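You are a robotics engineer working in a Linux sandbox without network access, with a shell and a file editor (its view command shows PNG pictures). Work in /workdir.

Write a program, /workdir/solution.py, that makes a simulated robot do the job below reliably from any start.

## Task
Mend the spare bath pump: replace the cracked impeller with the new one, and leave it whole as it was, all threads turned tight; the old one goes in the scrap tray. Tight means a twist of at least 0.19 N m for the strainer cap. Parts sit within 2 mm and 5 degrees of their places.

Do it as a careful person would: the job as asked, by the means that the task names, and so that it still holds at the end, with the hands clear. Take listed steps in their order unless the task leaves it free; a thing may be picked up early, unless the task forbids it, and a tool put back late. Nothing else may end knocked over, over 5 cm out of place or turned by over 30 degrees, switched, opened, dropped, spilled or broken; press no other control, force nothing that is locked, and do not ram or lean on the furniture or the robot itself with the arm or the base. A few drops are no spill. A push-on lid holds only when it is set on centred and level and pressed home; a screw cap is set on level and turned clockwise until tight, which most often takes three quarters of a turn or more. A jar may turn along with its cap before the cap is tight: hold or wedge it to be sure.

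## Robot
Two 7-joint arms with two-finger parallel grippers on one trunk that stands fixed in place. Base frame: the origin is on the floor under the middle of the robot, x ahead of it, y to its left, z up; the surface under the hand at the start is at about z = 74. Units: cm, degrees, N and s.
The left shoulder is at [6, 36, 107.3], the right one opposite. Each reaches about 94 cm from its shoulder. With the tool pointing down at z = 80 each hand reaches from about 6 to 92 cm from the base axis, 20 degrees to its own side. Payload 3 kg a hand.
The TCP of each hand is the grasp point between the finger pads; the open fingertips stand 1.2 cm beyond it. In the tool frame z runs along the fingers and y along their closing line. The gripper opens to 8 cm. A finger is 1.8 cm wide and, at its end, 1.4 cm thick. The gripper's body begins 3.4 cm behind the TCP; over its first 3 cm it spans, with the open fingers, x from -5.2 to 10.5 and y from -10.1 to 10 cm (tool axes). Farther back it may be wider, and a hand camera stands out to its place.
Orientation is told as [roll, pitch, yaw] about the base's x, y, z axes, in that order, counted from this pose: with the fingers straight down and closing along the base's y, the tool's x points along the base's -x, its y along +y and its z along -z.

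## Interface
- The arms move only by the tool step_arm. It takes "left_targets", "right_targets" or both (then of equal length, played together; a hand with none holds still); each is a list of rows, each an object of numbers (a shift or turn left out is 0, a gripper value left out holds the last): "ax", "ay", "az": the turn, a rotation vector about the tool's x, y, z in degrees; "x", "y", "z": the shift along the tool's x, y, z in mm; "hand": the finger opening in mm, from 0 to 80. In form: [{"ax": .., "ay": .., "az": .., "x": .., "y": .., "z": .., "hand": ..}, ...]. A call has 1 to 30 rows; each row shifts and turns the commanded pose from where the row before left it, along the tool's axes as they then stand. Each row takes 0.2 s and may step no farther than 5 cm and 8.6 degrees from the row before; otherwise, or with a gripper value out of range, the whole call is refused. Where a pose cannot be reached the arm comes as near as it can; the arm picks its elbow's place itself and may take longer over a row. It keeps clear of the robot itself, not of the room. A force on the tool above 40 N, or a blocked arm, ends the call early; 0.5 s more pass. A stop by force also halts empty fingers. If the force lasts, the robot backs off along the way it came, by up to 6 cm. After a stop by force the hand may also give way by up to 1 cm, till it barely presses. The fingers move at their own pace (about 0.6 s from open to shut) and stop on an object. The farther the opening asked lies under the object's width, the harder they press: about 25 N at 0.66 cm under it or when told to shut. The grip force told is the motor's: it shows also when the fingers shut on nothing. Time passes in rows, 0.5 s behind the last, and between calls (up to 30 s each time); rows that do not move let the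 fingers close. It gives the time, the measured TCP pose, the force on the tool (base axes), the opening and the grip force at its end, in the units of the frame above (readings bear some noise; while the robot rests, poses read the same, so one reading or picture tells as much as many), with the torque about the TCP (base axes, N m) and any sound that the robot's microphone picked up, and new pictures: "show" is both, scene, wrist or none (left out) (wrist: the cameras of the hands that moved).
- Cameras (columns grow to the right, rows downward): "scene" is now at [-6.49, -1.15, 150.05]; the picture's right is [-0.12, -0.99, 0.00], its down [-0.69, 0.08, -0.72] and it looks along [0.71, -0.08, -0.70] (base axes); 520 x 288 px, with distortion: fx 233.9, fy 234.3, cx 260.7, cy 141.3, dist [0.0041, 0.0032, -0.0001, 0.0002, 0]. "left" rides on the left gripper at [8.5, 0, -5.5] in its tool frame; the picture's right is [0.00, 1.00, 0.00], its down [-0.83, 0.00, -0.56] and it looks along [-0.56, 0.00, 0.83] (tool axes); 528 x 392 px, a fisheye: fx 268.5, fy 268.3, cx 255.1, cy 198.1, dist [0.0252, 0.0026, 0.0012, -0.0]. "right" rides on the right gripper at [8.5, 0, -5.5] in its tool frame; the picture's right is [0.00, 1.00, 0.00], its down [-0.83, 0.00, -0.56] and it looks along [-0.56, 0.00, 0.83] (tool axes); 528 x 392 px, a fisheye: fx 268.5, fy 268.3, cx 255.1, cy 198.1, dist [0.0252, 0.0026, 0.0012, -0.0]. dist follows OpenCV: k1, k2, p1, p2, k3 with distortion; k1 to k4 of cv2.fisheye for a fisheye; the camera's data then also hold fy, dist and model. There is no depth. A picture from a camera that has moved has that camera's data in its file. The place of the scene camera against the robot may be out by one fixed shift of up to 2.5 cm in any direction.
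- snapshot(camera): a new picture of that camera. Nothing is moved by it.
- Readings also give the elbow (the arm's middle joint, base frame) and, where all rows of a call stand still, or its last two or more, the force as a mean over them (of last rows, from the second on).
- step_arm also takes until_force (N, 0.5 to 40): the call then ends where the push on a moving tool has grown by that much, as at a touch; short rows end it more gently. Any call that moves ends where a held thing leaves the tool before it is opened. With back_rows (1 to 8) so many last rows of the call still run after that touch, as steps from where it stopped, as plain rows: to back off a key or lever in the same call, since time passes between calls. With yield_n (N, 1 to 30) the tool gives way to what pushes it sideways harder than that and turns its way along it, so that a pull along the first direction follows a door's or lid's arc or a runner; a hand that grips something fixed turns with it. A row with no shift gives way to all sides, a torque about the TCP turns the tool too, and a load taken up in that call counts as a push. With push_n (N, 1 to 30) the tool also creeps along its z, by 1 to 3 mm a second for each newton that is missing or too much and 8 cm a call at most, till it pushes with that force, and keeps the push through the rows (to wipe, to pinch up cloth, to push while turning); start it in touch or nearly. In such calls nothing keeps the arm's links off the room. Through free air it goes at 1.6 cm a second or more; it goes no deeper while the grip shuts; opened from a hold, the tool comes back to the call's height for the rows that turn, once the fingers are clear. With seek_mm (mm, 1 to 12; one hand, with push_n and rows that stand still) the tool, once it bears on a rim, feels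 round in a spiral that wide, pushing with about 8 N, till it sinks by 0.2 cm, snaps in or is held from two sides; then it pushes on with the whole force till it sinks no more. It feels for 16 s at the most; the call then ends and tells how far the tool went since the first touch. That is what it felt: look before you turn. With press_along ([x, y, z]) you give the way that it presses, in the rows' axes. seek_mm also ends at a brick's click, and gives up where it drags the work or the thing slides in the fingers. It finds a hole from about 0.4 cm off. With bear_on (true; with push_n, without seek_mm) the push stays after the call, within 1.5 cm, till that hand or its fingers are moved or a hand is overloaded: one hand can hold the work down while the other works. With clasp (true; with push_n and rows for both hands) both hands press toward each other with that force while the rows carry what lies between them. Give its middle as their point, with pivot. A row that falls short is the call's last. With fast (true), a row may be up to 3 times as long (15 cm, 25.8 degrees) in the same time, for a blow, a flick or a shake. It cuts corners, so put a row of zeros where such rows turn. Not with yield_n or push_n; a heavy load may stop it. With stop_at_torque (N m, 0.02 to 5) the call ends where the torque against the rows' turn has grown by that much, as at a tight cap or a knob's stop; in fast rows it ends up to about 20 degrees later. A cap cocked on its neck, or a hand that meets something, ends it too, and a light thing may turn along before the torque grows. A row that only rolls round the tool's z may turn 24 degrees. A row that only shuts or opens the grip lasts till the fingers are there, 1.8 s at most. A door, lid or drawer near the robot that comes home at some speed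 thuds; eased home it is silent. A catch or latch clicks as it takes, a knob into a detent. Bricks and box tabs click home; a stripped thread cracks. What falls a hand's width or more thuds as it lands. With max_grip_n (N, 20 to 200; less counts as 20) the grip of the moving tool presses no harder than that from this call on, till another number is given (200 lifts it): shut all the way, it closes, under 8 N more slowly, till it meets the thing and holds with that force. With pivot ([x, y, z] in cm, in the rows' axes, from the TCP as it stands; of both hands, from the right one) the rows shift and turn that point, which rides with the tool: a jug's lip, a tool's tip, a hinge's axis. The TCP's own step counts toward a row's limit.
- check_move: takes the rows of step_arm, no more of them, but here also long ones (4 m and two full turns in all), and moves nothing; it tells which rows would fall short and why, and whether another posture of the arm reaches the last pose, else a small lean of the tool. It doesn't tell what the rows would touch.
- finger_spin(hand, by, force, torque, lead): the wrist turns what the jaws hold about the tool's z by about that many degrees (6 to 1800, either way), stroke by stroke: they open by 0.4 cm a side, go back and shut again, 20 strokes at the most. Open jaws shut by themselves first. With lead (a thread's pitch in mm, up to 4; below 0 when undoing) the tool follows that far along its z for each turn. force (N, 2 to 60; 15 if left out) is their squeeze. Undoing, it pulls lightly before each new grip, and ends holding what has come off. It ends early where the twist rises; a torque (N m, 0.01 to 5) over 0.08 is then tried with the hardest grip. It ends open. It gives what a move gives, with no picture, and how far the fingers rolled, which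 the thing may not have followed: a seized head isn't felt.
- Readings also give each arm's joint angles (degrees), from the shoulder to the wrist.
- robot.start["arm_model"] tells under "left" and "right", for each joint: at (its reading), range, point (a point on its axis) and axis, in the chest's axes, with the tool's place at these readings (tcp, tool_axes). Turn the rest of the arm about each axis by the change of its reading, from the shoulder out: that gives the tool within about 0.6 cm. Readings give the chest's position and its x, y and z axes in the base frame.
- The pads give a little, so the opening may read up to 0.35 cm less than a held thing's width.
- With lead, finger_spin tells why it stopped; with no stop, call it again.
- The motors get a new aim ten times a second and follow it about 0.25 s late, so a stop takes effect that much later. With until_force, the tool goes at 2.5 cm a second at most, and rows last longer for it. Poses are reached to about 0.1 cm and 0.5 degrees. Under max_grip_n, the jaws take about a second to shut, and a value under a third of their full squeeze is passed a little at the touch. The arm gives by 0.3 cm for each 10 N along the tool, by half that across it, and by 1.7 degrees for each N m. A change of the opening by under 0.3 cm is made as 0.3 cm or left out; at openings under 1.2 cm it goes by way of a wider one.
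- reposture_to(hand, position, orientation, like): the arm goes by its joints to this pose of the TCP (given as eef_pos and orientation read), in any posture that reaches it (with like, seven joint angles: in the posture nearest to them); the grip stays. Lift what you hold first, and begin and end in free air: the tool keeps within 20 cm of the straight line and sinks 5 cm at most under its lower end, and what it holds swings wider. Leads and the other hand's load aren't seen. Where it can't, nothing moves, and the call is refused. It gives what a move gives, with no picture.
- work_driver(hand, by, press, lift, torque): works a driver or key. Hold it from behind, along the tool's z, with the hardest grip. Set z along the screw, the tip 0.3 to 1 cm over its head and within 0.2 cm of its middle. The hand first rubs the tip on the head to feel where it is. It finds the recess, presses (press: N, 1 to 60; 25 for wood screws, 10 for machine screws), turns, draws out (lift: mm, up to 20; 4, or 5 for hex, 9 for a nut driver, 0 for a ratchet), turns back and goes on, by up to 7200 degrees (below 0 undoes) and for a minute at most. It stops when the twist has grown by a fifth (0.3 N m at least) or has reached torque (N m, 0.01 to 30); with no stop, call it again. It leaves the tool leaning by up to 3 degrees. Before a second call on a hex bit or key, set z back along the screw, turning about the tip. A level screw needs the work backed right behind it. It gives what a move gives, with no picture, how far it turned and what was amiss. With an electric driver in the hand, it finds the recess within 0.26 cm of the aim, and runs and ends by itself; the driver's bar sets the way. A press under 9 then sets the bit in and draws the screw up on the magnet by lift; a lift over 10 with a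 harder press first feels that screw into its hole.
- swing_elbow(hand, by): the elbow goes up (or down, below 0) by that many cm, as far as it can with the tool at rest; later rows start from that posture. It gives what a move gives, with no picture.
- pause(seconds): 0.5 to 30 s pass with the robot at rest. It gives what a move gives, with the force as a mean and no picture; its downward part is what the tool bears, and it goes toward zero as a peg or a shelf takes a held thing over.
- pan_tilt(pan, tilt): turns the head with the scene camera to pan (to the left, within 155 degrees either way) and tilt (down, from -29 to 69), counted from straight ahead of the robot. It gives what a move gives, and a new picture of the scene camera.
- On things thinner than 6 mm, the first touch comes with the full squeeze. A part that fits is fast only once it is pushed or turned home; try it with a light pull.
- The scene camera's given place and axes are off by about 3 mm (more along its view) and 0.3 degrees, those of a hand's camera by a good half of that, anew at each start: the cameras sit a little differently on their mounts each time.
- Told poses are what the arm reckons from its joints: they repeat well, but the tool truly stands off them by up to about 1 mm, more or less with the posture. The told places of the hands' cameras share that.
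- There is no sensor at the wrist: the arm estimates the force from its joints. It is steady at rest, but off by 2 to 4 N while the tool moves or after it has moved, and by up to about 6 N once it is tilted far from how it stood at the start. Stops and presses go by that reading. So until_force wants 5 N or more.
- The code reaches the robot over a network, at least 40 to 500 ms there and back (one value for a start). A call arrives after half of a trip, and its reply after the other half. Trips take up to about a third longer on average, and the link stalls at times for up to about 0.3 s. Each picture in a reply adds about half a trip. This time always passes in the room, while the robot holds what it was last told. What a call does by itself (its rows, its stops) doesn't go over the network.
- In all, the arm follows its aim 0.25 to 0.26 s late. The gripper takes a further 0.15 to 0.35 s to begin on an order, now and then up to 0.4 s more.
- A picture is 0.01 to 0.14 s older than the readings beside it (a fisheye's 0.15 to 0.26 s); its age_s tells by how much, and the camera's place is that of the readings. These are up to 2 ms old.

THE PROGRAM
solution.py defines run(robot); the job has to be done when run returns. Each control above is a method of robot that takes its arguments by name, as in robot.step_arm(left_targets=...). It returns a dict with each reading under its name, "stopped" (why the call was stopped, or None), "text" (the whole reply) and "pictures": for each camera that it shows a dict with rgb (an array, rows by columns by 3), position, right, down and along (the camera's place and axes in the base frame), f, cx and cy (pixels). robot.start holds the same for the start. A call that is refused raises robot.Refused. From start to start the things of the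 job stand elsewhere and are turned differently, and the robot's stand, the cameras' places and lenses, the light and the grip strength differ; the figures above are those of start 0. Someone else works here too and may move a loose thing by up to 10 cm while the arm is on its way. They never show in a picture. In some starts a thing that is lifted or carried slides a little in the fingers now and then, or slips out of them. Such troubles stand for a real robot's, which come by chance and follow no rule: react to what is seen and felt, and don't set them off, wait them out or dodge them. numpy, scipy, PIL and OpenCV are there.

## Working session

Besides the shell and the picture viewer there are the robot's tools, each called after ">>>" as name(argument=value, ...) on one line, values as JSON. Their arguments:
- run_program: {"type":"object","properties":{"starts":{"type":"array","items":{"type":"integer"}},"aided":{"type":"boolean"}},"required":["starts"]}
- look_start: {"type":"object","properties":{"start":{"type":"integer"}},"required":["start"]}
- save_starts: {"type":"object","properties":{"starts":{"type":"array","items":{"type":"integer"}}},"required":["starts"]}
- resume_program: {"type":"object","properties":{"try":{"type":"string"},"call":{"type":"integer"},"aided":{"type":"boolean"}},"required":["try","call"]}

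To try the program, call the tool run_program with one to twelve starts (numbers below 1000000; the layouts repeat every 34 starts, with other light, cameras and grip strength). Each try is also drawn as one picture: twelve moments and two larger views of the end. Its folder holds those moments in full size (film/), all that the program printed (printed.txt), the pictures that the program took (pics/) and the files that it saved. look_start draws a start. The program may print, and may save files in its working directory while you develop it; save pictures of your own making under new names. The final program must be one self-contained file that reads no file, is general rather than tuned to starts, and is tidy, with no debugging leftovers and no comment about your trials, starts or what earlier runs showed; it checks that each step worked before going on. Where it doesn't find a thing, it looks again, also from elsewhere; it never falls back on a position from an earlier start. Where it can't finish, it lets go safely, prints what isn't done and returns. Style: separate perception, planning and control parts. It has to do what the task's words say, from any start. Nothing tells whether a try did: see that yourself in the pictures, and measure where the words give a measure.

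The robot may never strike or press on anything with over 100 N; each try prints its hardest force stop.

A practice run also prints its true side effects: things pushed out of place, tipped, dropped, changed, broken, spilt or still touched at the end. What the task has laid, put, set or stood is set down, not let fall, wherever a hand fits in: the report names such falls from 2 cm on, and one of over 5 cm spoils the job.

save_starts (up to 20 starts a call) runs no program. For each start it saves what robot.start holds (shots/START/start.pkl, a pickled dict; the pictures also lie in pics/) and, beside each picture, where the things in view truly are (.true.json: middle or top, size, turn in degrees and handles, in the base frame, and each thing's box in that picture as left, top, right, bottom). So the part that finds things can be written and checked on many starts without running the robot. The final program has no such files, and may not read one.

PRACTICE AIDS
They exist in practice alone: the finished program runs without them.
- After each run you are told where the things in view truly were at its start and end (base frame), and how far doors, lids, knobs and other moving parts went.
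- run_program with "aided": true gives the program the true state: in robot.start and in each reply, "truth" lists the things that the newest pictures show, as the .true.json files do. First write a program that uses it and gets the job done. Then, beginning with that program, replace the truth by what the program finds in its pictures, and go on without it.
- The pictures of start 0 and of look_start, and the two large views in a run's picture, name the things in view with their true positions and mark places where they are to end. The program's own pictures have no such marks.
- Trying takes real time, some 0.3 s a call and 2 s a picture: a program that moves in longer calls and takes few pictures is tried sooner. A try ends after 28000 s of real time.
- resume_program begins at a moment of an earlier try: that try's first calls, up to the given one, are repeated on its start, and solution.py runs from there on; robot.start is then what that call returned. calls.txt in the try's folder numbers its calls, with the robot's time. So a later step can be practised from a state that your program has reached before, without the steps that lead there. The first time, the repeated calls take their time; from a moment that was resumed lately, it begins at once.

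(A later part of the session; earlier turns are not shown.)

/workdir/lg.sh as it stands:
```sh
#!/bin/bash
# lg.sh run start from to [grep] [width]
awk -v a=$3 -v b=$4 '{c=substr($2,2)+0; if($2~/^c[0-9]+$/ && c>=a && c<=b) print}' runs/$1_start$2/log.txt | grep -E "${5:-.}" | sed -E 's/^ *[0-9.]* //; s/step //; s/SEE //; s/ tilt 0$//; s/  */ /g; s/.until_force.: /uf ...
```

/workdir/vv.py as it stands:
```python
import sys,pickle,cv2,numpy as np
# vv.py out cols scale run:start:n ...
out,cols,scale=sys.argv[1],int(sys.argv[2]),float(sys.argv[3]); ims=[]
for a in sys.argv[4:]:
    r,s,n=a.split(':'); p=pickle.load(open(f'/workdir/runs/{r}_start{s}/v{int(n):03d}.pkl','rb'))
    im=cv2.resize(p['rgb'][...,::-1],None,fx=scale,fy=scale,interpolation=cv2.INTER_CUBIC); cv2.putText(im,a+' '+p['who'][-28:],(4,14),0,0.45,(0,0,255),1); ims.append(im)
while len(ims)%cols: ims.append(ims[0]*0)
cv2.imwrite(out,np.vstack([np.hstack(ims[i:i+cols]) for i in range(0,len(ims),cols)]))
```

>>> run_program(starts=[1,5,10,13,21,2,3,4,9,12,14,17], aided=true)

```text
start 1: the program ran to its end; ended at 626 s after 423 calls; force stops 0; side effects: none; picture: runs/021_start1/film.png
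truly, at the start (base frame, cm): spare bath pump middle [74.2, -4.2, 78.1], turned 78.0 degrees; new impeller middle [81.9, 27.8, 75.9], turned 111.0 degrees; pump filter middle [75.2, -4.5, 83.8], turned 78.0 degrees; strainer cap middle [75.2, -4.5, 83.3], turned 78.0 degrees; pump scrap top [73.0, -23.9, 74.4], turned 111.0 degrees; yellow t-shirt middle [52.2, 41.6, 77.2], its own corners (two of the hem, then the upper outer ends) [[60.1, 42.0, 74.1], [52.9, 41.2, 74.1], [47.3, 51.4, 74.1], [57.7, 33.9, 74.1]], the middle of its top edge [43.8, 43.8, 74.5], 20% lying open; spare bath pump leaflet middle [50.0, 3.2, 87.3], turned 89.0 degrees; spares dish middle [81.9, 27.8, 74.8], turned 111.0 degrees; blue shorts middle [53.1, -39.5, 77.4], its own corners (two of the hem, then the upper outer ends) [[57.7, -40.6, 74.1], [56.8, -27.6, 74.1], [46.4, -27.7, 74.5], [43.8, -42.5, 74.2]], the middle of its top edge [51.1, -32.0, 74.1], 18% lying open; scrap tray middle [73.0, -23.9, 74.8], turned 111.0 degrees
truly, at the end (base frame, cm): spare bath pump middle [74.2, -4.0, 78.1], turned 78.0 degrees; pump filter middle [75.2, -4.2, 83.8], turned 77.0 degrees; strainer cap middle [75.2, -4.2, 83.3], turned 86.0 degrees; cracked impeller middle [72.8, -23.7, 75.9], turned 105.0 degrees; pump scrap top [73.0, -23.9, 74.4], turned 111.0 degrees; blue shorts middle [53.1, -39.5, 77.4], its own corners (two of the hem, then the upper outer ends) [[57.7, -40.6, 74.1], [56.8, -27.6, 74.1], [46.4, -27.7, 74.5], [43.8, -42.5, 74.2]], the middle of its top edge [51.1, -32.0, 74.1], 18% lying open; yellow t-shirt middle [52.2, 41.6, 77.2], its own corners (two of the hem, then the upper outer ends) [[60.1, 42.0, 74.1], [52.9, 41.2, 74.1], [47.3, 51.4, 74.1], [57.7, 33.9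, 74.1]], the middle of its top edge [43.8, 43.8, 74.5], 20% lying open
the cap is home and bore a twist of 0.43 N m
The pump is mended.
t=626 real=1637

start 5: the program ran to its end; ended at 662 s after 422 calls; force stops 0; side effects: none; picture: runs/021_start5/film.png
truly, at the start (base frame, cm): spare bath pump middle [74.4, 12.3, 78.1], turned 95.0 degrees; new impeller middle [81.4, 24.9, 75.9], turned 97.0 degrees; pump filter middle [75.5, 12.4, 83.8], turned 95.0 degrees; strainer cap middle [75.5, 12.4, 83.3], turned 95.0 degrees; pump scrap top [72.3, -21.0, 74.4], turned 112.0 degrees; yellow t-shirt middle [52.2, 41.6, 77.2], its own corners (two of the hem, then the upper outer ends) [[60.1, 42.0, 74.1], [52.9, 41.2, 74.1], [47.3, 51.4, 74.1], [57.7, 33.9, 74.1]], the middle of its top edge [43.8, 43.8, 74.5], 20% lying open; spare bath pump leaflet middle [49.4, 2.0, 87.3], turned 92.0 degrees; scrap tray middle [72.3, -21.0, 74.8], turned 112.0 degrees; blue shorts middle [53.1, -39.5, 77.4], its own corners (two of the hem, then the upper outer ends) [[57.7, -40.6, 74.1], [56.8, -27.6, 74.1], [46.4, -27.7, 74.5], [43.8, -42.5, 74.2]], the middle of its top edge [51.1, -32.0, 74.1], 18% lying open; spares dish middle [81.4, 24.9, 74.8], turned 97.0 degrees
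truly, at the end (base frame, cm): spare bath pump middle [74.5, 12.4, 78.1], turned 95.0 degrees; pump filter middle [75.5, 12.4, 83.8], turned 95.0 degrees; strainer cap middle [75.5, 12.5, 83.3], turned 163.0 degrees; cracked impeller middle [72.0, -21.0, 75.9], turned 160.0 degrees; pump scrap top [72.3, -21.0, 74.4], turned 112.0 degrees; blue shorts middle [53.1, -39.5, 77.4], its own corners (two of the hem, then the upper outer ends) [[57.7, -40.6, 74.1], [56.8, -27.6, 74.1], [46.4, -27.7, 74.5], [43.8, -42.5, 74.2]], the middle of its top edge [51.1, -32.0, 74.1], 18% lying open; yellow t-shirt middle [52.2, 41.6, 77.2], its own corners (two of the hem, then the upper outer ends) [[60.1, 42.0, 74.1], [52.9, 41.2, 74.1], [47.3, 51.4, 74.1], [57.7, 33.9, 74.1]], the middle of its top edge [43.8, 43.8, 74.5], 20% lying open
the cap is home and bore a twist of 0.42 N m
The pump is mended.
t=662 real=1795

start 10: the program ran to its end; ended at 814 s after 443 calls; force stops 0; side effects: none; picture: runs/021_start10/film.png
truly, at the start (base frame, cm): spare bath pump middle [77.0, 11.6, 78.1], turned 108.0 degrees; new impeller middle [80.7, 25.6, 75.9], turned 103.0 degrees; pump filter middle [78.0, 11.9, 83.8], turned 108.0 degrees; strainer cap middle [78.0, 11.9, 83.3], turned 108.0 degrees; pump scrap top [79.3, -20.4, 74.4], turned 88.0 degrees; yellow t-shirt middle [52.2, 41.6, 77.2], its own corners (two of the hem, then the upper outer ends) [[60.1, 42.0, 74.1], [52.9, 41.2, 74.1], [47.3, 51.4, 74.1], [57.7, 33.9, 74.1]], the middle of its top edge [43.8, 43.8, 74.5], 20% lying open; spare bath pump leaflet middle [50.6, 3.3, 87.3], turned 76.0 degrees; blue shorts middle [53.1, -39.5, 77.4], its own corners (two of the hem,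 then the upper outer ends) [[57.7, -40.6, 74.1], [56.8, -27.6, 74.1], [46.4, -27.7, 74.5], [43.8, -42.5, 74.2]], the middle of its top edge [51.1, -32.0, 74.1], 18% lying open; spares dish middle [80.7, 25.6, 74.8], turned 103.0 degrees
truly, at the end (base frame, cm): spare bath pump middle [77.0, 11.3, 78.1], turned 109.0 degrees; pump filter middle [78.0, 11.7, 83.8], turned 95.0 degrees; strainer cap middle [78.0, 11.7, 83.3], turned 110.0 degrees; cracked impeller middle [79.2, -20.5, 75.9], turned 39.0 degrees; pump scrap top [79.3, -20.4, 74.4], turned 88.0 degrees; blue shorts middle [53.1, -39.5, 77.4], its own corners (two of the hem, then the upper outer ends) [[57.7, -40.6, 74.1], [56.8, -27.6, 74.1], [46.4, -27.7, 74.5], [43.8, -42.5, 74.2]], the middle of its top edge [51.1, -32.0, 74.1], 18% lying open; yellow t-shirt middle [52.2, 41.6, 77.2], its own corners (two of the hem, then the upper outer ends) [[60.1, 42.0, 74.1], [52.9, 41.2, 74.1], [47.3, 51.4, 74.1], [57.7, 33.9, 74.1]], the middle of its top edge [43.8, 43.8, 74.5], 20% lying open
the cap is home and bore a twist of 0.67 N m
the cracked impeller slipped from the fingers
the cracked impeller slipped from the fingers
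The pump is mended.
t=814 real=2003

start 13: the program ran to its end; ended at 388 s after 237 calls; force stops 0; side effects: none; picture: runs/021_start13/film.png
truly, at the start (base frame, cm): spare bath pump middle [73.0, -0.4, 78.1], turned 24.0 degrees; new impeller middle [66.0, 21.9, 75.9], turned 92.0 degrees; pump filter middle [73.4, -1.3, 83.8], turned 24.0 degrees; strainer cap middle [73.4, -1.3, 83.3], turned 24.0 degrees; pump scrap top [65.5, -34.0, 74.4], turned 98.0 degrees; spare bath pump leaflet middle [39.6, -7.7, 87.3], turned 92.0 degrees; yellow t-shirt middle [42.2, 31.6, 77.2], its own corners (two of the hem, then the upper outer ends) [[50.1, 32.0, 74.1], [42.9, 31.2, 74.1], [37.3, 41.4, 74.1], [47.7, 23.9, 74.1]], the middle of its top edge [33.8, 33.8, 74.5], 20% lying open; spares dish middle [66.0, 21.9, 74.8], turned 92.0 degrees; scrap tray middle [65.5, -34.0, 74.8], turned 98.0 degrees
truly, at the end (base frame, cm): spare bath pump middle [69.0, -0.4, 78.1], turned 17.0 degrees; new impeller middle [66.0, 21.9, 75.9], turned 92.0 degrees; pump cover middle [77.4, 18.6, 75.3], turned 2.0 degrees; pump filter middle [75.3, 10.6, 75.3], turned 3.0 degrees; strainer cap middle [59.4, 4.6, 76.3], turned -178.0 degrees; cracked impeller middle [69.3, -1.4, 82.1], turned 17.0 degrees; pump scrap top [65.5, -34.0, 74.4], turned 98.0 degrees; yellow t-shirt middle [42.2, 31.6, 77.2], its own corners (two of the hem, then the upper outer ends) [[50.1, 32.0, 74.1], [42.9, 31.2, 74.1], [37.3, 41.4, 74.1], [47.7, 23.9, 74.1]], the middle of its top edge [33.8, 33.8, 74.5], 20% lying open; blue shorts middle [43.1, -49.6, 77.4], its own corners (two of the hem, then the upper outer ends) [[47.7, -50.6, 74.1], [46.8, -37.7,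 74.1], [36.4, -37.8, 74.5], [33.8, -52.6, 74.2]], the middle of its top edge [41.1, -42.0, 74.1], 18% lying open; scrap tray middle [65.5, -34.0, 74.8], turned 98.0 degrees; spares dish middle [66.0, 21.9, 74.8], turned 92.0 degrees
Stopped, because the cracked impeller could not be taken out. Not done: take the cracked impeller out; fit the new impeller, the cover and the filter; turn the strainer cap tight; leave the cracked impeller in the scrap tray and the pump in its place.
t=388 real=973

start 21: the program ran to its end; ended at 704 s after 529 calls; force stops 0; side effects: none; picture: runs/021_start21/film.png
truly, at the start (base frame, cm): spare bath pump middle [81.1, -19.2, 78.1], turned 70.0 degrees; new impeller middle [76.1, 16.6, 75.9], turned 66.0 degrees; pump filter middle [82.1, -19.5, 83.8], turned 70.0 degrees; strainer cap middle [82.1, -19.5, 83.3], turned 70.0 degrees; pump scrap top [73.2, -40.6, 74.4], turned 115.0 degrees; spare bath pump leaflet middle [49.4, -13.0, 87.3], turned 79.0 degrees; yellow t-shirt middle [52.2, 26.6, 77.2], its own corners (two of the hem, then the upper outer ends) [[60.1, 27.0, 74.1], [52.9, 26.2, 74.1], [47.3, 36.4, 74.1], [57.7, 18.9, 74.1]], the middle of its top edge [43.8, 28.8, 74.5], 20% lying open; blue shorts middle [53.2, -54.5, 77.4], its own corners (two of the hem, then the upper outer ends) [[57.7, -55.6, 74.1], [56.8, -42.6, 74.1], [46.4, -42.7, 74.5], [43.8, -57.5, 74.2]], the middle of its top edge [51.1, -47.0, 74.1], 18% lying open; spares dish middle [76.1, 16.6, 74.8], turned 66.0 degrees
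truly, at the end (base frame, cm): spare bath pump middle [75.9, -12.8, 78.1], turned 173.0 degrees; new impeller middle [76.0, -11.8, 82.1], turned 39.0 degrees; pump cover middle [64.2, -23.6, 75.3], turned -122.0 degrees; pump filter middle [68.2, -29.7, 75.3], turned 178.0 degrees; strainer cap middle [78.2, -27.6, 76.3], turned 26.0 degrees; cracked impeller middle [73.2, -40.5, 75.9], turned 178.0 degrees; pump scrap top [73.2, -40.6, 74.4], turned 115.0 degrees; yellow t-shirt middle [52.2, 26.6, 77.2], its own corners (two of the hem, then the upper outer ends) [[60.1, 27.0, 74.1], [52.9, 26.2, 74.1], [47.3, 36.4, 74.1], [57.7, 18.9, 74.1]], the middle of its top edge [43.8, 28.8, 74.5], 20% lying open; blue shorts middle [53.2, -54.5, 77.4], its own corners (two of the hem, then the upper outer ends) [[57.7, -55.6, 74.1], [56.8, -42.6, 74.1], [46.4, -42.7, 74.5], [43.8, -57.5, 74.2]], the middle of its top edge [51.1, -47.0, 74.1], 18% lying open; spare bath pump leaflet middle [49.4, -13.0, 87.3], turned 79.0 degrees; scrap tray middle [73.2, -40.6, 74.8], turned 115.0 degrees
Stopped, because the new impeller does not go into its seat. Not done: fit the new impeller, the cover and the filter; turn the strainer cap tight; leave the cracked impeller in the scrap tray and the pump in its place.
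t=704 real=1553

start 2: the program ran to its end; ended at 658 s after 425 calls; force stops 0; side effects: none; picture: runs/021_start2/film.png
truly, at the start (base frame, cm): spare bath pump middle [72.3, 5.9, 78.1], turned 104.0 degrees; new impeller middle [68.9, 31.7, 75.9], turned 90.0 degrees; pump filter middle [73.4, 6.2, 83.8], turned 104.0 degrees; strainer cap middle [73.4, 6.2, 83.3], turned 104.0 degrees; pump scrap top [69.0, -18.1, 74.4], turned 84.0 degrees; spares dish middle [68.9, 31.7, 74.8], turned 90.0 degrees; spare bath pump leaflet middle [42.7, 3.7, 87.3], turned 105.0 degrees; yellow t-shirt middle [42.2, 41.6, 77.2], its own corners (two of the hem, then the upper outer ends) [[50.1, 42.0, 74.1], [42.9, 41.2, 74.1], [37.3, 51.4, 74.1], [47.7, 33.9, 74.1]], the middle of its top edge [33.8, 43.8, 74.5], 20% lying open; scrap tray middle [69.0, -18.1, 74.8], turned 84.0 degrees; blue shorts middle [43.1, -39.6, 77.4], its own corners (two of the hem, then the upper outer ends) [[47.7, -40.6, 74.1], [46.8, -27.6, 74.1], [36.4, -27.7, 74.5], [33.8, -42.6, 74.2]], the middle of its top edge [41.1, -32.0, 74.1], 18% lying open
truly, at the end (base frame, cm): spare bath pump middle [72.3, 5.9, 78.1], turned 108.0 degrees; pump filter middle [73.4, 6.1, 83.8], turned 109.0 degrees; strainer cap middle [73.3, 6.2, 83.3], turned 111.0 degrees; cracked impeller middle [68.8, -17.8, 75.9], turned 135.0 degrees; pump scrap top [69.0, -18.1, 74.4], turned 84.0 degrees; blue shorts middle [43.1, -39.6, 77.4], its own corners (two of the hem, then the upper outer ends) [[47.7, -40.6, 74.1], [46.8, -27.6, 74.1], [36.4, -27.7, 74.5], [33.8, -42.6, 74.2]], the middle of its top edge [41.1, -32.0, 74.1], 18% lying open; yellow t-shirt middle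 [42.2, 41.6, 77.2], its own corners (two of the hem, then the upper outer ends) [[50.1, 42.0, 74.1], [42.9, 41.2, 74.1], [37.3, 51.4, 74.1], [47.7, 33.9, 74.1]], the middle of its top edge [33.8, 43.8, 74.5], 20% lying open; spares dish middle [68.9, 31.7, 74.8], turned 90.0 degrees
the cover slipped from the fingers
the cap is home and bore a twist of 0.52 N m
The pump is mended.
t=658 real=1850

start 3: the program ran to its end; ended at 657 s after 405 calls; force stops 0; side effects: none; picture: runs/021_start3/film.png
truly, at the start (base frame, cm): spare bath pump middle [72.5, -6.2, 78.1], turned 113.0 degrees; new impeller middle [67.7, 26.6, 75.9], turned 109.0 degrees; pump filter middle [73.4, -5.7, 83.8], turned 113.0 degrees; strainer cap middle [73.4, -5.7, 83.3], turned 113.0 degrees; pump scrap top [62.2, -24.7, 74.4], turned 87.0 degrees; spare bath pump leaflet middle [38.8, 3.3, 87.3], turned 97.0 degrees; scrap tray middle [62.2, -24.7, 74.8], turned 87.0 degrees; blue shorts middle [43.1, -39.6, 77.4], its own corners (two of the hem, then the upper outer ends) [[47.7, -40.6, 74.1], [46.8, -27.7, 74.1], [36.4, -27.8, 74.5], [33.8, -42.6, 74.2]], the middle of its top edge [41.1, -32.0, 74.1], 18% lying open; spares dish middle [67.7, 26.6, 74.8], turned 109.0 degrees; yellow t-shirt middle [42.2, 41.6, 77.2], its own corners (two of the hem, then the upper outer ends) [[50.1, 42.0, 74.1], [42.9, 41.2, 74.1], [37.3, 51.4, 74.1], [47.7, 33.9, 74.1]], the middle of its top edge [33.8, 43.8, 74.5], 20% lying open
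truly, at the end (base frame, cm): spare bath pump middle [72.7, -6.2, 78.1], turned 113.0 degrees; pump filter middle [73.7, -5.9, 83.8], turned 143.0 degrees; strainer cap middle [73.7, -5.8, 83.3], turned 175.0 degrees; cracked impeller middle [62.8, -22.7, 75.9], turned 149.0 degrees; pump scrap top [62.2, -24.7, 74.4], turned 87.0 degrees; blue shorts middle [43.1, -39.6, 77.4], its own corners (two of the hem, then the upper outer ends) [[47.7, -40.6, 74.1], [46.8, -27.7, 74.1], [36.4, -27.8, 74.5], [33.8, -42.6, 74.2]], the middle of its top edge [41.1, -32.0, 74.1], 18% lying open; yellow t-shirt middle [42.2, 41.6, 77.2], its own corners (two of the hem, then the upper outer ends) [[50.1, 42.0, 74.1], [42.9, 41.2, 74.1], [37.3, 51.4, 74.1], [47.7, 33.9, 74.1]], the middle of its top edge [33.8, 43.8, 74.5], 20% lying open; scrap tray middle [62.2, -24.7, 74.8], turned 87.0 degrees; spares dish middle [67.7, 26.6, 74.8], turned 109.0 degrees
the cap is home and bore a twist of 0.56 N m
The pump is mended.
t=657 real=1778

start 4: the program ran to its end; ended at 751 s after 413 calls; force stops 0; side effects: none; picture: runs/021_start4/film.png
truly, at the start (base frame, cm): spare bath pump middle [78.7, -5.4, 78.1], turned 90.0 degrees; new impeller middle [64.8, 18.4, 75.9], turned 80.0 degrees; pump filter middle [79.8, -5.4, 83.8], turned 90.0 degrees; strainer cap middle [79.8, -5.4, 83.3], turned 90.0 degrees; pump scrap top [65.0, -34.7, 74.4], turned 63.0 degrees; spare bath pump leaflet middle [40.6, -8.1, 87.3], turned 96.0 degrees; scrap tray middle [65.0, -34.7, 74.8], turned 63.0 degrees; blue shorts middle [43.2, -49.6, 77.4], its own corners (two of the hem, then the upper outer ends) [[47.7, -50.6, 74.1], [46.8, -37.6, 74.1],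 [36.4, -37.7, 74.5], [33.8, -52.6, 74.2]], the middle of its top edge [41.1, -42.0, 74.1], 18% lying open; spares dish middle [64.8, 18.4, 74.8], turned 80.0 degrees; yellow t-shirt middle [42.2, 31.6, 77.2], its own corners (two of the hem, then the upper outer ends) [[50.1, 32.0, 74.1], [42.9, 31.2, 74.1], [37.3, 41.4, 74.1], [47.7, 23.9, 74.1]], the middle of its top edge [33.8, 33.8, 74.5], 20% lying open
truly, at the end (base frame, cm): spare bath pump middle [78.7, -5.3, 78.1], turned 88.0 degrees; pump filter middle [79.8, -5.3, 83.8], turned 87.0 degrees; strainer cap middle [79.8, -5.3, 83.3], turned 94.0 degrees; cracked impeller middle [64.8, -35.0, 75.9], turned 150.0 degrees; pump scrap top [65.0, -34.7, 74.4], turned 63.0 degrees; yellow t-shirt middle [42.2, 31.6, 77.2], its own corners (two of the hem, then the upper outer ends) [[50.1, 32.0, 74.1], [42.9, 31.2, 74.1], [37.3, 41.4, 74.1], [47.7, 23.9, 74.1]], the middle of its top edge [33.8, 33.8, 74.5], 20% lying open; blue shorts middle [43.2, -49.6, 77.4], its own corners (two of the hem, then the upper outer ends) [[47.7, -50.6, 74.1], [46.8, -37.6, 74.1], [36.4, -37.7, 74.5], [33.8, -52.6, 74.2]], the middle of its top edge [41.1, -42.0, 74.1], 18% lying open; scrap tray middle [65.0, -34.7, 74.8], turned 63.0 degrees; spare bath pump leaflet middle [40.6, -8.1, 87.3], turned 96.0 degrees
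the cap is home and bore a twist of 0.50 N m
The pump is mended.
t=751 real=1918

start 9: the program ran to its end; ended at 479 s after 353 calls; force stops 0; side effects: none; picture: runs/021_start9/film.png
truly, at the start (base frame, cm): spare bath pump middle [74.7, 13.5, 78.1], turned 24.0 degrees; new impeller middle [70.7, 29.8, 75.9], turned 100.0 degrees; pump filter middle [75.1, 12.6, 83.8], turned 24.0 degrees; strainer cap middle [75.1, 12.6, 83.3], turned 24.0 degrees; pump scrap top [68.2, -16.6, 74.4], turned 79.0 degrees; spare bath pump leaflet middle [41.2, 6.6, 87.3], turned 101.0 degrees; yellow t-shirt middle [42.2, 46.6, 77.2], its own corners (two of the hem, then the upper outer ends) [[50.1, 47.0, 74.1], [42.9, 46.2, 74.1], [37.3, 56.4, 74.1], [47.7, 38.9, 74.1]], the middle of its top edge [33.8, 48.8, 74.5], 20% lying open; scrap tray middle [68.2, -16.6, 74.8], turned 79.0 degrees; blue shorts middle [43.1, -34.6, 77.4], its own corners (two of the hem, then the upper outer ends) [[47.7, -35.6, 74.1], [46.8, -22.6, 74.1], [36.4, -22.7, 74.5], [33.8, -37.6, 74.2]], the middle of its top edge [41.1, -27.0, 74.1], 18% lying open; spares dish middle [70.7, 29.8, 74.8], turned 100.0 degrees
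truly, at the end (base frame, cm): spare bath pump middle [75.3, 13.4, 78.1], turned -5.0 degrees; new impeller middle [75.2, 12.3, 82.1], turned 96.0 degrees; pump cover middle [78.9, 24.0, 75.7], turned 166.0 degrees; pump filter middle [83.8, 20.6, 78.7], turned -81.0 degrees; strainer cap middle [83.7, 20.6, 76.3], turned 172.0 degrees; cracked impeller middle [61.1, 20.4, 75.5], turned 0.0 degrees; pump scrap top [68.2, -16.6, 74.4], turned 79.0 degrees; blue shorts middle [43.1, -34.6, 77.4], its own corners (two of the hem, then the upper outer ends) [[47.7, -35.6, 74.1], [46.8, -22.6, 74.1], [36.4, -22.7, 74.5], [33.8, -37.6, 74.2]], the middle of its top edge [41.1, -27.0, 74.1], 18% lying open; yellow t-shirt middle [42.2, 46.6, 77.2], its own corners (two of the hem, then the upper outer ends) [[50.1, 47.0, 74.1], [42.9, 46.2, 74.1], [37.3, 56.4, 74.1], [47.7, 38.9, 74.1]], the middle of its top edge [33.8, 48.8, 74.5], 20% lying open; spares dish middle [70.6, 29.8, 74.8], turned 99.0 degrees
the strainer cap slipped from the fingers
Stopped, because the strainer cap is not to be found standing on the table. Not done: turn the strainer cap tight; leave the cracked impeller in the scrap tray and the pump in its place.
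t=479 real=1300

start 12: the program ran to its end; ended at 643 s after 425 calls; force stops 0; side effects: none; picture: runs/021_start12/film.png
truly, at the start (base frame, cm): spare bath pump middle [79.3, -8.2, 78.1], turned 53.0 degrees; new impeller middle [71.3, 25.1, 75.9], turned 91.0 degrees; pump filter middle [80.1, -8.8, 83.8], turned 53.0 degrees; strainer cap middle [80.1, -8.8, 83.3], turned 53.0 degrees; pump scrap top [69.4, -27.3, 74.4], turned 86.0 degrees; spare bath pump leaflet middle [44.9, -1.1, 87.3], turned 96.0 degrees; spares dish middle [71.3, 25.1, 74.8], turned 91.0 degrees; blue shorts middle [48.1, -44.6, 77.4], its own corners (two of the hem, then the upper outer ends) [[52.7, -45.6, 74.1], [51.8, -32.7, 74.1], [41.4, -32.8, 74.5], [38.8, -47.6, 74.2]], the middle of its top edge [46.1, -37.0, 74.1], 18% lying open; yellow t-shirt middle [47.2, 36.6, 77.2], its own corners (two of the hem, then the upper outer ends) [[55.1, 37.0, 74.1], [47.9, 36.2, 74.1], [42.3, 46.4, 74.1], [52.7, 28.9, 74.1]], the middle of its top edge [38.8, 38.8, 74.5], 20% lying open; scrap tray middle [69.4, -27.3, 74.8], turned 86.0 degrees
truly, at the end (base frame, cm): spare bath pump middle [79.5, -8.2, 78.1], turned 50.0 degrees; pump cover middle [80.4, -8.8, 82.9], turned 50.0 degrees; pump filter middle [80.4, -8.8, 83.8], turned 66.0 degrees; strainer cap middle [80.3, -8.9, 83.3], turned 50.0 degrees; cracked impeller middle [69.1, -27.3, 75.9], turned -180.0 degrees; pump scrap top [69.4, -27.3, 74.4], turned 86.0 degrees; blue shorts middle [48.1, -44.6, 77.4], its own corners (two of the hem, then the upper outer ends) [[52.7, -45.6, 74.1], [51.8, -32.7, 74.1], [41.4, -32.8, 74.5], [38.8, -47.6, 74.2]], the middle of its top edge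 [46.1, -37.0, 74.1], 18% lying open; yellow t-shirt middle [47.2, 36.6, 77.2], its own corners (two of the hem, then the upper outer ends) [[55.1, 37.0, 74.1], [47.9, 36.2, 74.1], [42.3, 46.4, 74.1], [52.7, 28.9, 74.1]], the middle of its top edge [38.8, 38.8, 74.5], 20% lying open; scrap tray middle [69.4, -27.3, 74.8], turned 86.0 degrees; spares dish middle [71.3, 25.1, 74.8], turned 91.0 degrees
the cap is home and bore a twist of 0.48 N m
The pump is mended.
t=642 real=1761

start 14: the program ran to its end; ended at 658 s after 413 calls; force stops 0; side effects: none; picture: runs/021_start14/film.png
truly, at the start (base frame, cm): spare bath pump middle [76.2, -12.1, 78.1], turned 96.0 degrees; new impeller middle [63.1, 19.9, 75.9], turned 108.0 degrees; pump filter middle [77.2, -12.0, 83.8], turned 96.0 degrees; strainer cap middle [77.2, -12.0, 83.3], turned 96.0 degrees; pump scrap top [67.8, -30.1, 74.4], turned 109.0 degrees; spares dish middle [63.1, 19.9, 74.8], turned 108.0 degrees; yellow t-shirt middle [42.2, 31.6, 77.2], its own corners (two of the hem, then the upper outer ends) [[50.1, 32.0, 74.1], [42.9, 31.2, 74.1], [37.3, 41.4, 74.1], [47.7, 23.9, 74.1]], the middle of its top edge [33.8, 33.8, 74.5], 20% lying open; scrap tray middle [67.8, -30.1, 74.8], turned 109.0 degrees; blue shorts middle [43.1, -49.6, 77.4], its own corners (two of the hem, then the upper outer ends) [[47.7, -50.6, 74.1], [46.8, -37.7, 74.1], [36.4, -37.8, 74.5], [33.8, -52.6, 74.2]], the middle of its top edge [41.1, -42.0, 74.1], 18% lying open; spare bath pump leaflet middle [42.6, -9.5, 87.3], turned 88.0 degrees
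truly, at the end (base frame, cm): spare bath pump middle [76.2, -12.1, 78.1], turned 96.0 degrees; pump filter middle [77.2, -12.0, 83.8], turned 108.0 degrees; strainer cap middle [77.2, -11.9, 83.3], turned 101.0 degrees; cracked impeller middle [68.0, -30.2, 75.9], turned 148.0 degrees; pump scrap top [67.8, -30.1, 74.4], turned 109.0 degrees; yellow t-shirt middle [42.2, 31.6, 77.2], its own corners (two of the hem, then the upper outer ends) [[50.1, 32.0, 74.1], [42.9, 31.2, 74.1], [37.3, 41.4, 74.1], [47.7, 23.9, 74.1]], the middle of its top edge [33.8, 33.8, 74.5], 20% lying open; blue shorts middle [43.1, -49.6, 77.4], its own corners (two of the hem, then the upper outer ends) [[47.7, -50.6, 74.1], [46.8, -37.7, 74.1], [36.4, -37.8, 74.5], [33.8, -52.6, 74.2]], the middle of its top edge [41.1, -42.0, 74.1], 18% lying open; scrap tray middle [67.8, -30.1, 74.8], turned 109.0 degrees; spare bath pump leaflet middle [42.6, -9.5, 87.3], turned 88.0 degrees; spares dish middle [63.1, 19.9, 74.8], turned 108.0 degrees
the cap is home and bore a twist of 0.43 N m
The pump is mended.
t=658 real=1759

start 17: the program ran to its end; ended at 648 s after 406 calls; force stops 0; side effects: none; picture: runs/021_start17/film.png
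truly, at the start (base frame, cm): spare bath pump middle [74.2, 7.6, 78.1], turned 145.0 degrees; new impeller middle [71.3, 31.7, 75.9], turned 55.0 degrees; pump filter middle [74.8, 8.5, 83.8], turned 145.0 degrees; strainer cap middle [74.8, 8.5, 83.3], turned 145.0 degrees; pump scrap top [74.2, -20.0, 74.4], turned 90.0 degrees; scrap tray middle [74.2, -20.0, 74.8], turned 90.0 degrees; spare bath pump leaflet middle [46.6, -0.3, 87.3], turned 95.0 degrees; yellow t-shirt middle [47.2, 41.6, 77.2], its own corners (two of the hem, then the upper outer ends) [[55.1, 42.0, 74.1], [47.9, 41.2, 74.1], [42.3, 51.4, 74.1], [52.7, 33.9, 74.1]], the middle of its top edge [38.8, 43.8, 74.5], 20% lying open; blue shorts middle [48.1, -39.6, 77.4], its own corners (two of the hem, then the upper outer ends) [[52.7, -40.6, 74.1], [51.8, -27.7, 74.1], [41.4, -27.8, 74.5], [38.8, -42.6, 74.2]], the middle of its top edge [46.1, -32.0, 74.1], 18% lying open; spares dish middle [71.3, 31.7, 74.8], turned 55.0 degrees
truly, at the end (base frame, cm): spare bath pump middle [74.2, 7.5, 78.1], turned 144.0 degrees; pump filter middle [74.8, 8.4, 83.8], turned 140.0 degrees; strainer cap middle [74.9, 8.4, 83.3], turned -158.0 degrees; cracked impeller middle [74.1, -20.2, 75.9], turned 166.0 degrees; pump scrap top [74.2, -20.0, 74.4], turned 90.0 degrees; blue shorts middle [48.1, -39.6, 77.4], its own corners (two of the hem, then the upper outer ends) [[52.7, -40.6, 74.1], [51.8, -27.7, 74.1], [41.4, -27.8, 74.5], [38.8, -42.6, 74.2]], the middle of its top edge [46.1, -32.0, 74.1], 18% lying open; yellow t-shirt middle [47.2, 41.6, 77.2], its own corners (two of the hem, then the upper outer ends) [[55.1, 42.0, 74.1], [47.9, 41.2, 74.1], [42.3, 51.4, 74.1], [52.7, 33.9,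 74.1]], the middle of its top edge [38.8, 43.8, 74.5], 20% lying open; spares dish middle [71.3, 31.7, 74.8], turned 55.0 degrees
the cap is home and bore a twist of 0.73 N m
The pump is mended.
t=648 real=1762
```

```bash
cd /workdir; echo == 13; ./lg.sh 021 13 195 232 "SEE|CALC|grasp" 175 | tail -22; echo == 21; ./lg.sh 021 21 245 285 "." 150 | grep -v "travel" | tail -32
```

```text
== 13
c206 v038 take_out/grasp_in_pump/sight:cracked cracked foot 80.60 [69.32 -1.53] fit 0.38 off [0. -0.11] err [0.02 -0.13] [80.6, 83.6]
c207 CALC find_height (80.38331272201899, 0.22004513442516327)
c208 l take_out/grasp_in_pump/grasp:cracked 1 [69.36, -1.56, 89.35] F [1.1, 0.3, -1.5] Tz -0.09 0.35 w 3.5 0.0 
c209 l take_out/grasp_in_pump/grasp:cracked 11 {uf8.0} [69.31, -1.58, 83.8] F [-0.2, 0.8, -1.1] Tz 0.03 0.33 w 3.5 0.1 
c210 v040 take_out/grasp_in_pump/grasp:cracked cracked foot 80.60 [68.46 -1.77] fit 0.05 off [-0.86 -0.24] err [-0.84 -0.37] [80.6, 83.6]
c211 l take_out/grasp_in_pump/grasp:cracked 2 [69.32, -1.49, 89.29] F [1.4, 1.1, -1.5] Tz -0.12 0.28 w 3.5 0.2 
c212 l take_out/grasp_in_pump/sight/travel:cracked 1 [69.31, -1.37, 89.76] F [1.3, 1.3, -1.7] Tz -0.15 0.28 w 3.5 0.0 
c213 repo l take_out/grasp_in_pump/sight/travel:cracked 0 [69.32, -1.38, 89.78] F [1.3, 1.3, -1.6] Tz -0.13 0.3 w 3.5 0.0 
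c214 v041 take_out/grasp_in_pump/sight:cracked cracked foot 80.60 [69.31 -1.57] fit 0.37 off [-0.01 -0.15] err [0.01 -0.17] [80.6, 83.6]
c215 CALC find_height (80.39419601390112, 0.22141744196414948)
c216 l take_out/grasp_in_pump/grasp:cracked 1 [69.32, -1.55, 89.31] F [1.9, 1.7, -1.5] Tz -0.16 0.29 w 3.5 0.0 
c217 l take_out/grasp_in_pump/grasp:cracked 11 {uf8.0} [69.37, -1.6, 83.86] F [0.1, 0.8, -0.6] Tz -0.05 0.29 w 3.5 0.1 
c218 v043 take_out/grasp_in_pump/grasp:cracked cracked foot 80.60 [68.21 -2.21] fit 0.06 off [-1.1 -0.64] err [-1.09 -0.81] [80.6, 83.6]
c219 l take_out/grasp_in_pump/grasp:cracked 2 [69.34, -1.54, 89.25] F [0.7, 1.0, -2.2] Tz -0.14 0.31 w 3.5 0.0 
c220 l take_out/grasp_in_pump/sight/travel:cracked 1 [69.34, -1.45, 89.8] F [0.1, 1.1, -1.3] Tz -0.16 0.31 w 3.5 0.1 
c221 repo l take_out/grasp_in_pump/sight/travel:cracked 0 [69.34, -1.46, 89.77] F [0.1, 1.1, -1.2] Tz -0.16 0.31 w 3.5 0.1 
c222 v044 take_out/grasp_in_pump/sight:cracked cracked foot 80.60 [69.28 -1.57] fit 0.37 off [-0.04 -0.16] err [-0.02 -0.17] [80.6, 83.6]
c223 CALC find_height (80.41516131942909, 0.2197989672422409)
c224 l take_out/grasp_in_pump/grasp:cracked 1 [69.33, -1.6, 89.32] F [-0.1, 0.7, -1.4] Tz -0.03 0.34 w 3.5 0.1 
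c225 l take_out/grasp_in_pump/grasp:cracked 11 {uf8.0} [69.29, -1.6, 83.84] F [1.2, 0.6, -1.2] Tz -0.05 0.34 w 3.5 0.0 
c226 v046 take_out/grasp_in_pump/grasp:cracked cracked foot 80.60 [68.24 -2.21] fit 0.05 off [-1.04 -0.64] err [-1.06 -0.81] [80.6, 83.6]
c227 l take_out/grasp_in_pump/grasp:cracked 2 [69.24, -1.57, 89.24] F [0.2, 2.8, -2.5] Tz 0.13 0.32 w 3.5 0.1 
== 21
c245 v040 put_in/take/spot:new new foot 74.00 [70.19 -17.46] fit 0.39 off [0.05 0.16] err [-0.01 0.04] [74.0, 77.0]
c246 r put_in/take/grasp:new 1 [70.14, -17.47, 82.77] F [-1.9, 1.2, -0.7] Tz -0.14 -0.14 w 3.48 0.0 
c247 r put_in/take/grasp:new 11 {uf8.0} [70.21, -17.47, 77.29] F [-0.3, 0.7, 0.3] Tz -0.06 -0.13 w 3.48 0.0 
c248 v041 put_in/take/grasp:new new foot 74.00 [70.27 -17.46] fit 0.41 off [0.08 0. ] err [0.07 0.04] [74.0, 77.0]
c249 r put_in/take/grasp:new 1 0.0 [70.21, -17.47, 77.28] F [-0.3, 0.7, 0.3] Tz -0.06 -0.12 w 1.09 25.3 
c250 r put_in/take/lift:new 3 [70.14, -17.42, 80.21] F [-1.1, -0.1, -0.3] Tz -0.07 -0.12 w 1.09 26.4 
c255 r put_in/insert:new 1 [76.03, -11.79, 89.34] F [-0.8, 0.4, 0.4] Tz -0.27 -0.11 w 1.09 26.5 
c256 r put_in/insert:new 12 {uf12.0} [76.06, -11.79, 83.87] F [-1.1, 1.7, 3.1] Tz 0.03 -0.04 w 1.07 25.7 
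c257 r put_in/insert:new 1 35.0 [76.06, -11.79, 83.7] F [-0.7, 0.8, 1.5] Tz 0.04 -0.09 w 3.46 0.0 
c258 r put_in/sits_home:new 2 [76.01, -11.82, 89.29] F [-0.3, 0.2, -0.4] Tz -0.02 -0.08 w 3.46 0.1 
c261 v042 put_in/sits_home/sight:new new foot 80.60 [76.09 -11.63] fit 0.30 off [0.04 0.19] err [0.09 0.17] [80.6, 83.6]
c262 CALC find_height (81.18654432061243, 0.2201729267835617)
c263 v044 put_in/take_out/grasp_in_pump/sight:new new foot 80.60 [76.08 -11.64] fit 0.30 off [0.03 0.18] err [0.08 0.16] [80.6, 83.6]
c264 CALC find_height (81.17757186266677, 0.2117050141096115)
c265 r put_in/take_out/grasp_in_pump/grasp:new 1 [76.07, -11.64, 89.97] F [0.5, 0.0, -0.5] Tz -0.12 -0.11 w 3.46 0.0 
c266 r put_in/take_out/grasp_in_pump/grasp:new 11 {uf8.0} [76.07, -11.65, 84.49] F [-0.1, 0.3, 0.1] Tz 0.12 -0.1 w 3.46 0.0 
c267 v046 put_in/take_out/grasp_in_pump/grasp:new new foot 81.21 [75.96 -11.59] fit 0.27 off [-0.12 0.05] err [-0.04 0.21] [80.6, 83.6]
c268 r put_in/take_out/grasp_in_pump/grasp:new 1 0.0 [76.06, -11.65, 84.49] F [0.1, 0.3, 0.5] Tz 0.13 -0.14 w 1.04 26.0 
c269 r put_in/take_out/lift:new 5 [76.04, -11.64, 89.34] F [-0.4, -0.2, -0.4] Tz -0.02 -0.08 w 1.04 26.1 
c274 r put_in/take_out/put_aside/stand/lower:new 12 {uf5.0} [70.18, -17.6, 77.9] F [-0.9, -0.3, 1.1] Tz -0.21 0.01 w 1.04 26.2 STOP row 10 the force o
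c275 r put_in/take_out/put_aside/stand/lower:new 4 {uf8.0} [70.16, -17.59, 77.9] F [-1.0, 0.1, 1.0] Tz -0.17 0.0 w 1.04 25.9 STOP row 3 the force on t
c276 r put_in/take_out/put_aside/stand:new 1 35.0 [70.16, -17.59, 77.89] F [-1.0, 0.2, 0.8] Tz -0.17 0.01 w 3.54 0.0 
c277 r put_in/take_out/put_aside/stand:new 2 [69.99, -17.56, 82.76] F [-0.8, -0.4, -0.7] Tz -0.22 -0.02 w 3.54 0.1 
c278 v047 put_in/take_out/put_aside/stand/spot:new new foot 74.00 [70.19 -17.59] fit 0.41 off [0.08 0.01] err [0.09 0.11] [74.0, 77.0]
c281 v048 put_in/take/spot:new new foot 74.00 [70.16 -17.58] fit 0.40 off [-0.04 0.01] err [0.06 0.12] [74.0, 77.0]
c282 r put_in/take/grasp:new 1 [70.14, -17.63, 82.76] F [-0.4, -0.2, -1.2] Tz -0.17 -0.04 w 3.54 0.0 
c283 r put_in/take/grasp:new 11 {uf8.0} [70.12, -17.56, 77.19] F [0.0, -0.6, 0.3] Tz -0.05 -0.08 w 3.54 0.1 
c284 v049 put_in/take/grasp:new new foot 74.00 [70.13 -17.59] fit 0.35 off [-0.03 -0.01] err [0.03 0.11] [74.0, 77.0]
c285 r put_in/take/grasp:new 1 0.0 [70.13, -17.57, 77.21] F [0.0, -0.6, 0.6] Tz -0.06 -0.05 w 1.07 25.9 
```

```bash
cd /workdir; for s in 9 2 10; do echo == $s; grep -n "left the tool" runs/021_start$s/log.txt | cut -d: -f1 | while read n; do sed -n "$((n-2)),$((n))p" runs/021_start$s/log.txt | sed -E 's/^ *[0-9.]* //; s/; the commanded pose is now the measured one//; s/\| stopped.*//; s/ Tz.* w / w /; s/stopped in //' | cut -c1-210; sed -n "$((n+1)),$((n+40))p" runs/021_start$s/log.txt | grep SEE | head -2 | cut -c9-190; done; done
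```

```text
== 9
c311 step l close_pump/put_in/insert:strainer_cap 2   [75.22, 12.07, 87.86] F [2.1, 0.1, 0.6] w 5.47 25.8 j4 96.6  
c312 step l close_pump/put_in/insert:strainer_cap 2   [75.12, 12.4, 90.67] F [2.1, 0.1, -0.1] w 5.38 22.8 j4 97.8  
c313 step l close_pump/put_in/put_aside/stand/travel:strainer_cap 12   [76.09, 20.12, 90.59] F [1.6, -0.1, 0.9] w 0.0 18.9 j4 96.3 STOP row 4 (left hand): the held thing left the tool stopped in row 4 (left han
318 SEE v048 close_pump/put_in/recover/sight:strainer_cap strainer_cap foot 81.80 [75.7  12.72] fit 0.10 off [0.46 0.27] err [-8.   -7.88] [74.0, 78.5] tilt 180
321 SEE v049 close_pump/put_in/recover/search/spot:strainer_cap strainer_cap foot 74.00 [79.02 25.56] fit 0.11 off [2.93 5.44] err [-4.68  4.96] [74.0, 78.5] tilt 180
== 2
c223 SEE v038 put_in/take/grasp:cover pump_cover foot 74.00 [79.4  26.26] fit 0.45 off [-0.03  0.04] err [0.1  0.06] [74.0, 76.6] tilt 0
c224 step l put_in/take/grasp:cover 1  0.0 [79.41, 26.2, 76.59] F [0.4, 0.7, 1.4] w 2.46 27.2 j4 86.5  
c225 step l put_in/take/lift:cover 3   [79.4, 26.24, 79.5] F [1.4, -0.1, -0.2] w 0.0 20.3 j4 88.5 STOP row 3 (left hand): the held thing left the tool stopped in row 3 (left hand): the held thing left the tool;
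230 SEE v039 put_in/recover/search/spot:cover pump_cover foot 74.00 [80.96 26.63] fit 0.57 off [1.56 0.39] err [ 0.26 -0.07] [74.0, 76.6] tilt 0
233 SEE v040 put_in/take/spot:cover pump_cover foot 74.00 [80.87 26.72] fit 0.54 off [-0.09  0.08] err [0.17 0.02] [74.0, 76.6] tilt 0
== 10
c384 step r scrap/bring/put_in_tray/travel:cracked_impeller 4   [69.02, -4.13, 84.03] F [0.5, -1.9, 0.7] w 1.05 34.8 j4 88.4  
c385 repo r scrap/bring/put_in_tray/travel:cracked_impeller 0   [69.01, -4.02, 83.99] F [-0.3, -1.1, 2.3] w 1.05 34.9 j4 88.3  
c386 step r scrap/bring/put_in_tray/travel:cracked_impeller 18   [68.99, -4.16, 83.93] F [-1.0, -2.3, 1.1] w 0.0 27.2 j4 71.6 STOP row 8 (right hand): the held thing left the tool stopped in row 8 (right hand):
391 SEE v053 scrap/bring/recover/search/spot:cracked_impeller cracked_impeller foot 74.00 [74.86 -4.34] fit 0.44 off [ 5.87 -0.18] err [-0.24 -0.14] [74.0, 77.0] tilt 0
394 SEE v054 scrap/bring/take/spot:cracked_impeller cracked_impeller foot 74.00 [74.92 -4.2 ] fit 0.39 off [0.06 0.14] err [-0.18  0.  ] [74.0, 77.0] tilt 0
c398 step r scrap/bring/take/grasp:cracked_impeller 1  0.0 [74.9, -4.22, 77.3] F [1.3, -2.5, 1.8] w 1.05 35.1 j4 53.7  
c399 step r scrap/bring/take/lift:cracked_impeller 3   [74.89, -4.16, 80.21] F [0.8, -3.3, -0.4] w 1.05 35.1 j4 56.2  
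c400 step r scrap/bring/put_in_tray/travel:cracked_impeller 7   [76.84, -11.46, 80.41] F [-0.2, -2.6, 1.3] w 0.0 27.2 j4 62.2 STOP row 4 (right hand): the held thing left the tool stopped in row 4 (right hand):
405 SEE v056 scrap/bring/recover/search/spot:cracked_impeller cracked_impeller foot 74.00 [75.26 -6.68] fit 0.50 off [-1.58  4.78] err [-0.14 -0.18] [74.0, 77.0] tilt 0
408 SEE v057 scrap/bring/take/spot:cracked_impeller cracked_impeller foot 74.00 [75.26 -6.48] fit 0.38 off [-0.01  0.2 ] err [-0.14  0.02] [74.0, 77.0] tilt 0
```

```bash
cd /workdir; ./lg.sh 021 9 222 313 "insert|sits_home|CALC|grasp:" 135 | grep -v "travel" | sed -E 's/put_in\///; s/ Tz [-0-9.]* [-0-9.]*//' | grep -v " 11 {uf8\| take/grasp:[a-z]* 1 \[" | awk 'NR<=34 || NR%5==0'; ./lg.sh 021 21 1 240 "CALC find_height" | tr '\n' ' '; python3 vv.py view/a.png 3 0.8 021:13:40 021:21:32 021:21:43 021:9:49 021:9:46 021:9:48
```

```text
c225 v038 take/grasp:cover cover foot 74.00 [81.05 20.4 ] fit 0.53 off [-0.01 0. ] err [-0.05 0.1 ] [74.0, 76.6]
c226 l take/grasp:cover 1 0.0 [81.09, 20.37, 76.54] F [1.6, 0.2, 0.1] w 2.52 25.9 
c232 l insert:cover 1 [75.23, 12.45, 89.62] F [2.3, 1.6, -0.1] w 2.52 25.7 
c233 l insert:cover 12 {uf12.0} [75.26, 12.4, 84.13] F [0.8, 0.7, 2.9] w 2.52 25.8 
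c234 l insert:cover 1 48.0 [75.27, 12.41, 83.93] F [2.0, 0.9, 0.1] w 4.82 0.0 
c235 l sits_home:cover 2 [75.23, 12.47, 89.62] F [2.3, 0.4, 0.4] w 4.82 0.1 
c238 v039 sits_home/sight:cover cover foot 81.60 [75.27 12.43] fit 0.48 off [0.03 -0.03] err [-0.03 0.13] [81.6, 84.2]
c239 CALC find_height (81.70611520034235, 0.42781195044517517)
c251 v043 take/grasp:filter filter foot 74.00 [60.09 36.45] fit 0.57 off [0.09 -0.05] err [-0.01 0.05] [74.0, 76.6]
c252 l take/grasp:filter 1 0.0 [59.98, 36.46, 75.84] F [1.0, -0.3, 1.1] w 4.45 26.1 
c258 l insert:filter 1 [75.21, 12.44, 89.87] F [1.8, -0.4, -0.2] w 4.47 25.9 
c259 l insert:filter 12 {uf12.0} [75.25, 12.45, 84.33] F [1.7, 0.6, 2.5] w 4.47 26.4 
c260 l insert:filter 1 68.0 [75.25, 12.48, 84.15] F [2.3, 0.7, -0.2] w 6.76 0.1 
c261 l sits_home:filter 2 [75.18, 12.42, 89.85] F [1.3, -1.3, -0.8] w 6.76 0.0 
c264 v044 sits_home/sight:filter filter foot 82.50 [75.26 12.5 ] fit 0.56 off [0.03 0.05] err [-0.04 0.1 ] [82.5, 85.2]
c265 CALC find_height (82.64796002086082, 0.5696660280227661)
c270 l close_pump/take/grasp:cap 1 [79.03, 40.33, 82.81] F [1.8, -0.4, 0.5] w 7.36 0.0 
c272 v047 close_pump/take/grasp:cap cap foot 74.00 [79.12 40.39] fit 0.37 off [0.04 0.05] err [-0.08 0.09] [74.0, 78.5]
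c273 l close_pump/take/grasp:cap 1 0.0 [79.1, 40.32, 77.31] F [0.4, 0.1, 0.1] w 5.63 25.7 
c279 l close_pump/insert:cap 1 [75.26, 12.46, 90.61] F [0.9, -0.6, -0.2] w 5.47 25.7 
c280 l close_pump/insert:cap 12 {uf12.0} [75.21, 12.39, 87.01] F [2.2, 0.5, 0.6] w 5.47 25.2 STOP row 11 the force
c281 l close_pump/insert:cap 2 [75.24, 12.48, 87.82] F [2.0, 0.2, -0.6] w 5.47 26.3 
c282 l close_pump/insert:cap 1 [75.45, 12.5, 87.78] F [2.6, 1.0, 0.4] w 5.47 25.7 
c283 l close_pump/insert:cap 6 {uf12.0} [75.4, 12.44, 87.07] F [0.3, 0.3, -2.6] w 5.47 26.1 STOP row 4 the force on
c284 l close_pump/insert:cap 2 [75.36, 12.56, 88.01] F [1.9, 0.4, -0.3] w 5.47 25.9 
c285 l close_pump/insert:cap 1 [75.26, 12.67, 88.03] F [2.3, 0.9, 0.1] w 5.47 25.5 
c286 l close_pump/insert:cap 6 {uf12.0} [75.25, 12.56, 87.08] F [1.7, -1.2, -2.5] w 5.47 25.6 STOP row 4 the force 
c287 l close_pump/insert:cap 2 [75.24, 12.73, 88.01] F [1.2, 1.5, 0.1] w 5.47 25.7 
c288 l close_pump/insert:cap 1 [75.04, 12.6, 88.01] F [1.5, 1.7, 0.5] w 5.47 25.9 
c289 l close_pump/insert:cap 6 {uf12.0} [75.16, 12.51, 87.03] F [1.5, -0.5, 1.5] w 5.47 25.4 STOP row 5 the force o
c290 l close_pump/insert:cap 2 [75.12, 12.65, 87.78] F [1.1, 0.5, -0.9] w 5.47 26.1 
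c291 l close_pump/insert:cap 1 [75.14, 12.34, 87.82] F [1.3, 0.0, -0.2] w 5.47 25.3 
c292 l close_pump/insert:cap 6 {uf12.0} [75.2, 12.39, 87.02] F [1.1, -0.2, 1.7] w 5.47 25.4 STOP row 5 the force on
c293 l close_pump/insert:cap 2 [75.18, 12.4, 87.81] F [2.3, -0.5, 0.2] w 5.47 25.6 
c294 l close_pump/insert:cap 1 [75.5, 12.53, 87.81] F [2.2, -0.7, 0.5] w 5.47 25.5 
c299 l close_pump/insert:cap 2 [75.29, 12.7, 87.85] F [0.8, -0.2, -0.1] w 5.47 25.4 
c304 l close_pump/insert:cap 6 {uf12.0} [75.05, 12.6, 86.96] F [3.0, -0.9, 1.5] w 5.49 25.7 STOP row 5 the force on
c309 l close_pump/insert:cap 1 [75.27, 12.07, 87.78] F [1.8, 0.3, 0.0] w 5.47 25.9 
c104 CALC find_height (73.84759628824006, 0.3465189039707184) c190 CALC find_height (82.42226631030287, 0.440635085105896) c208 CALC find_height (81.45714327153523, 0.43073660135269165) c228 CALC find_height (80.56923744358981, 0.23454706370830536) 
```

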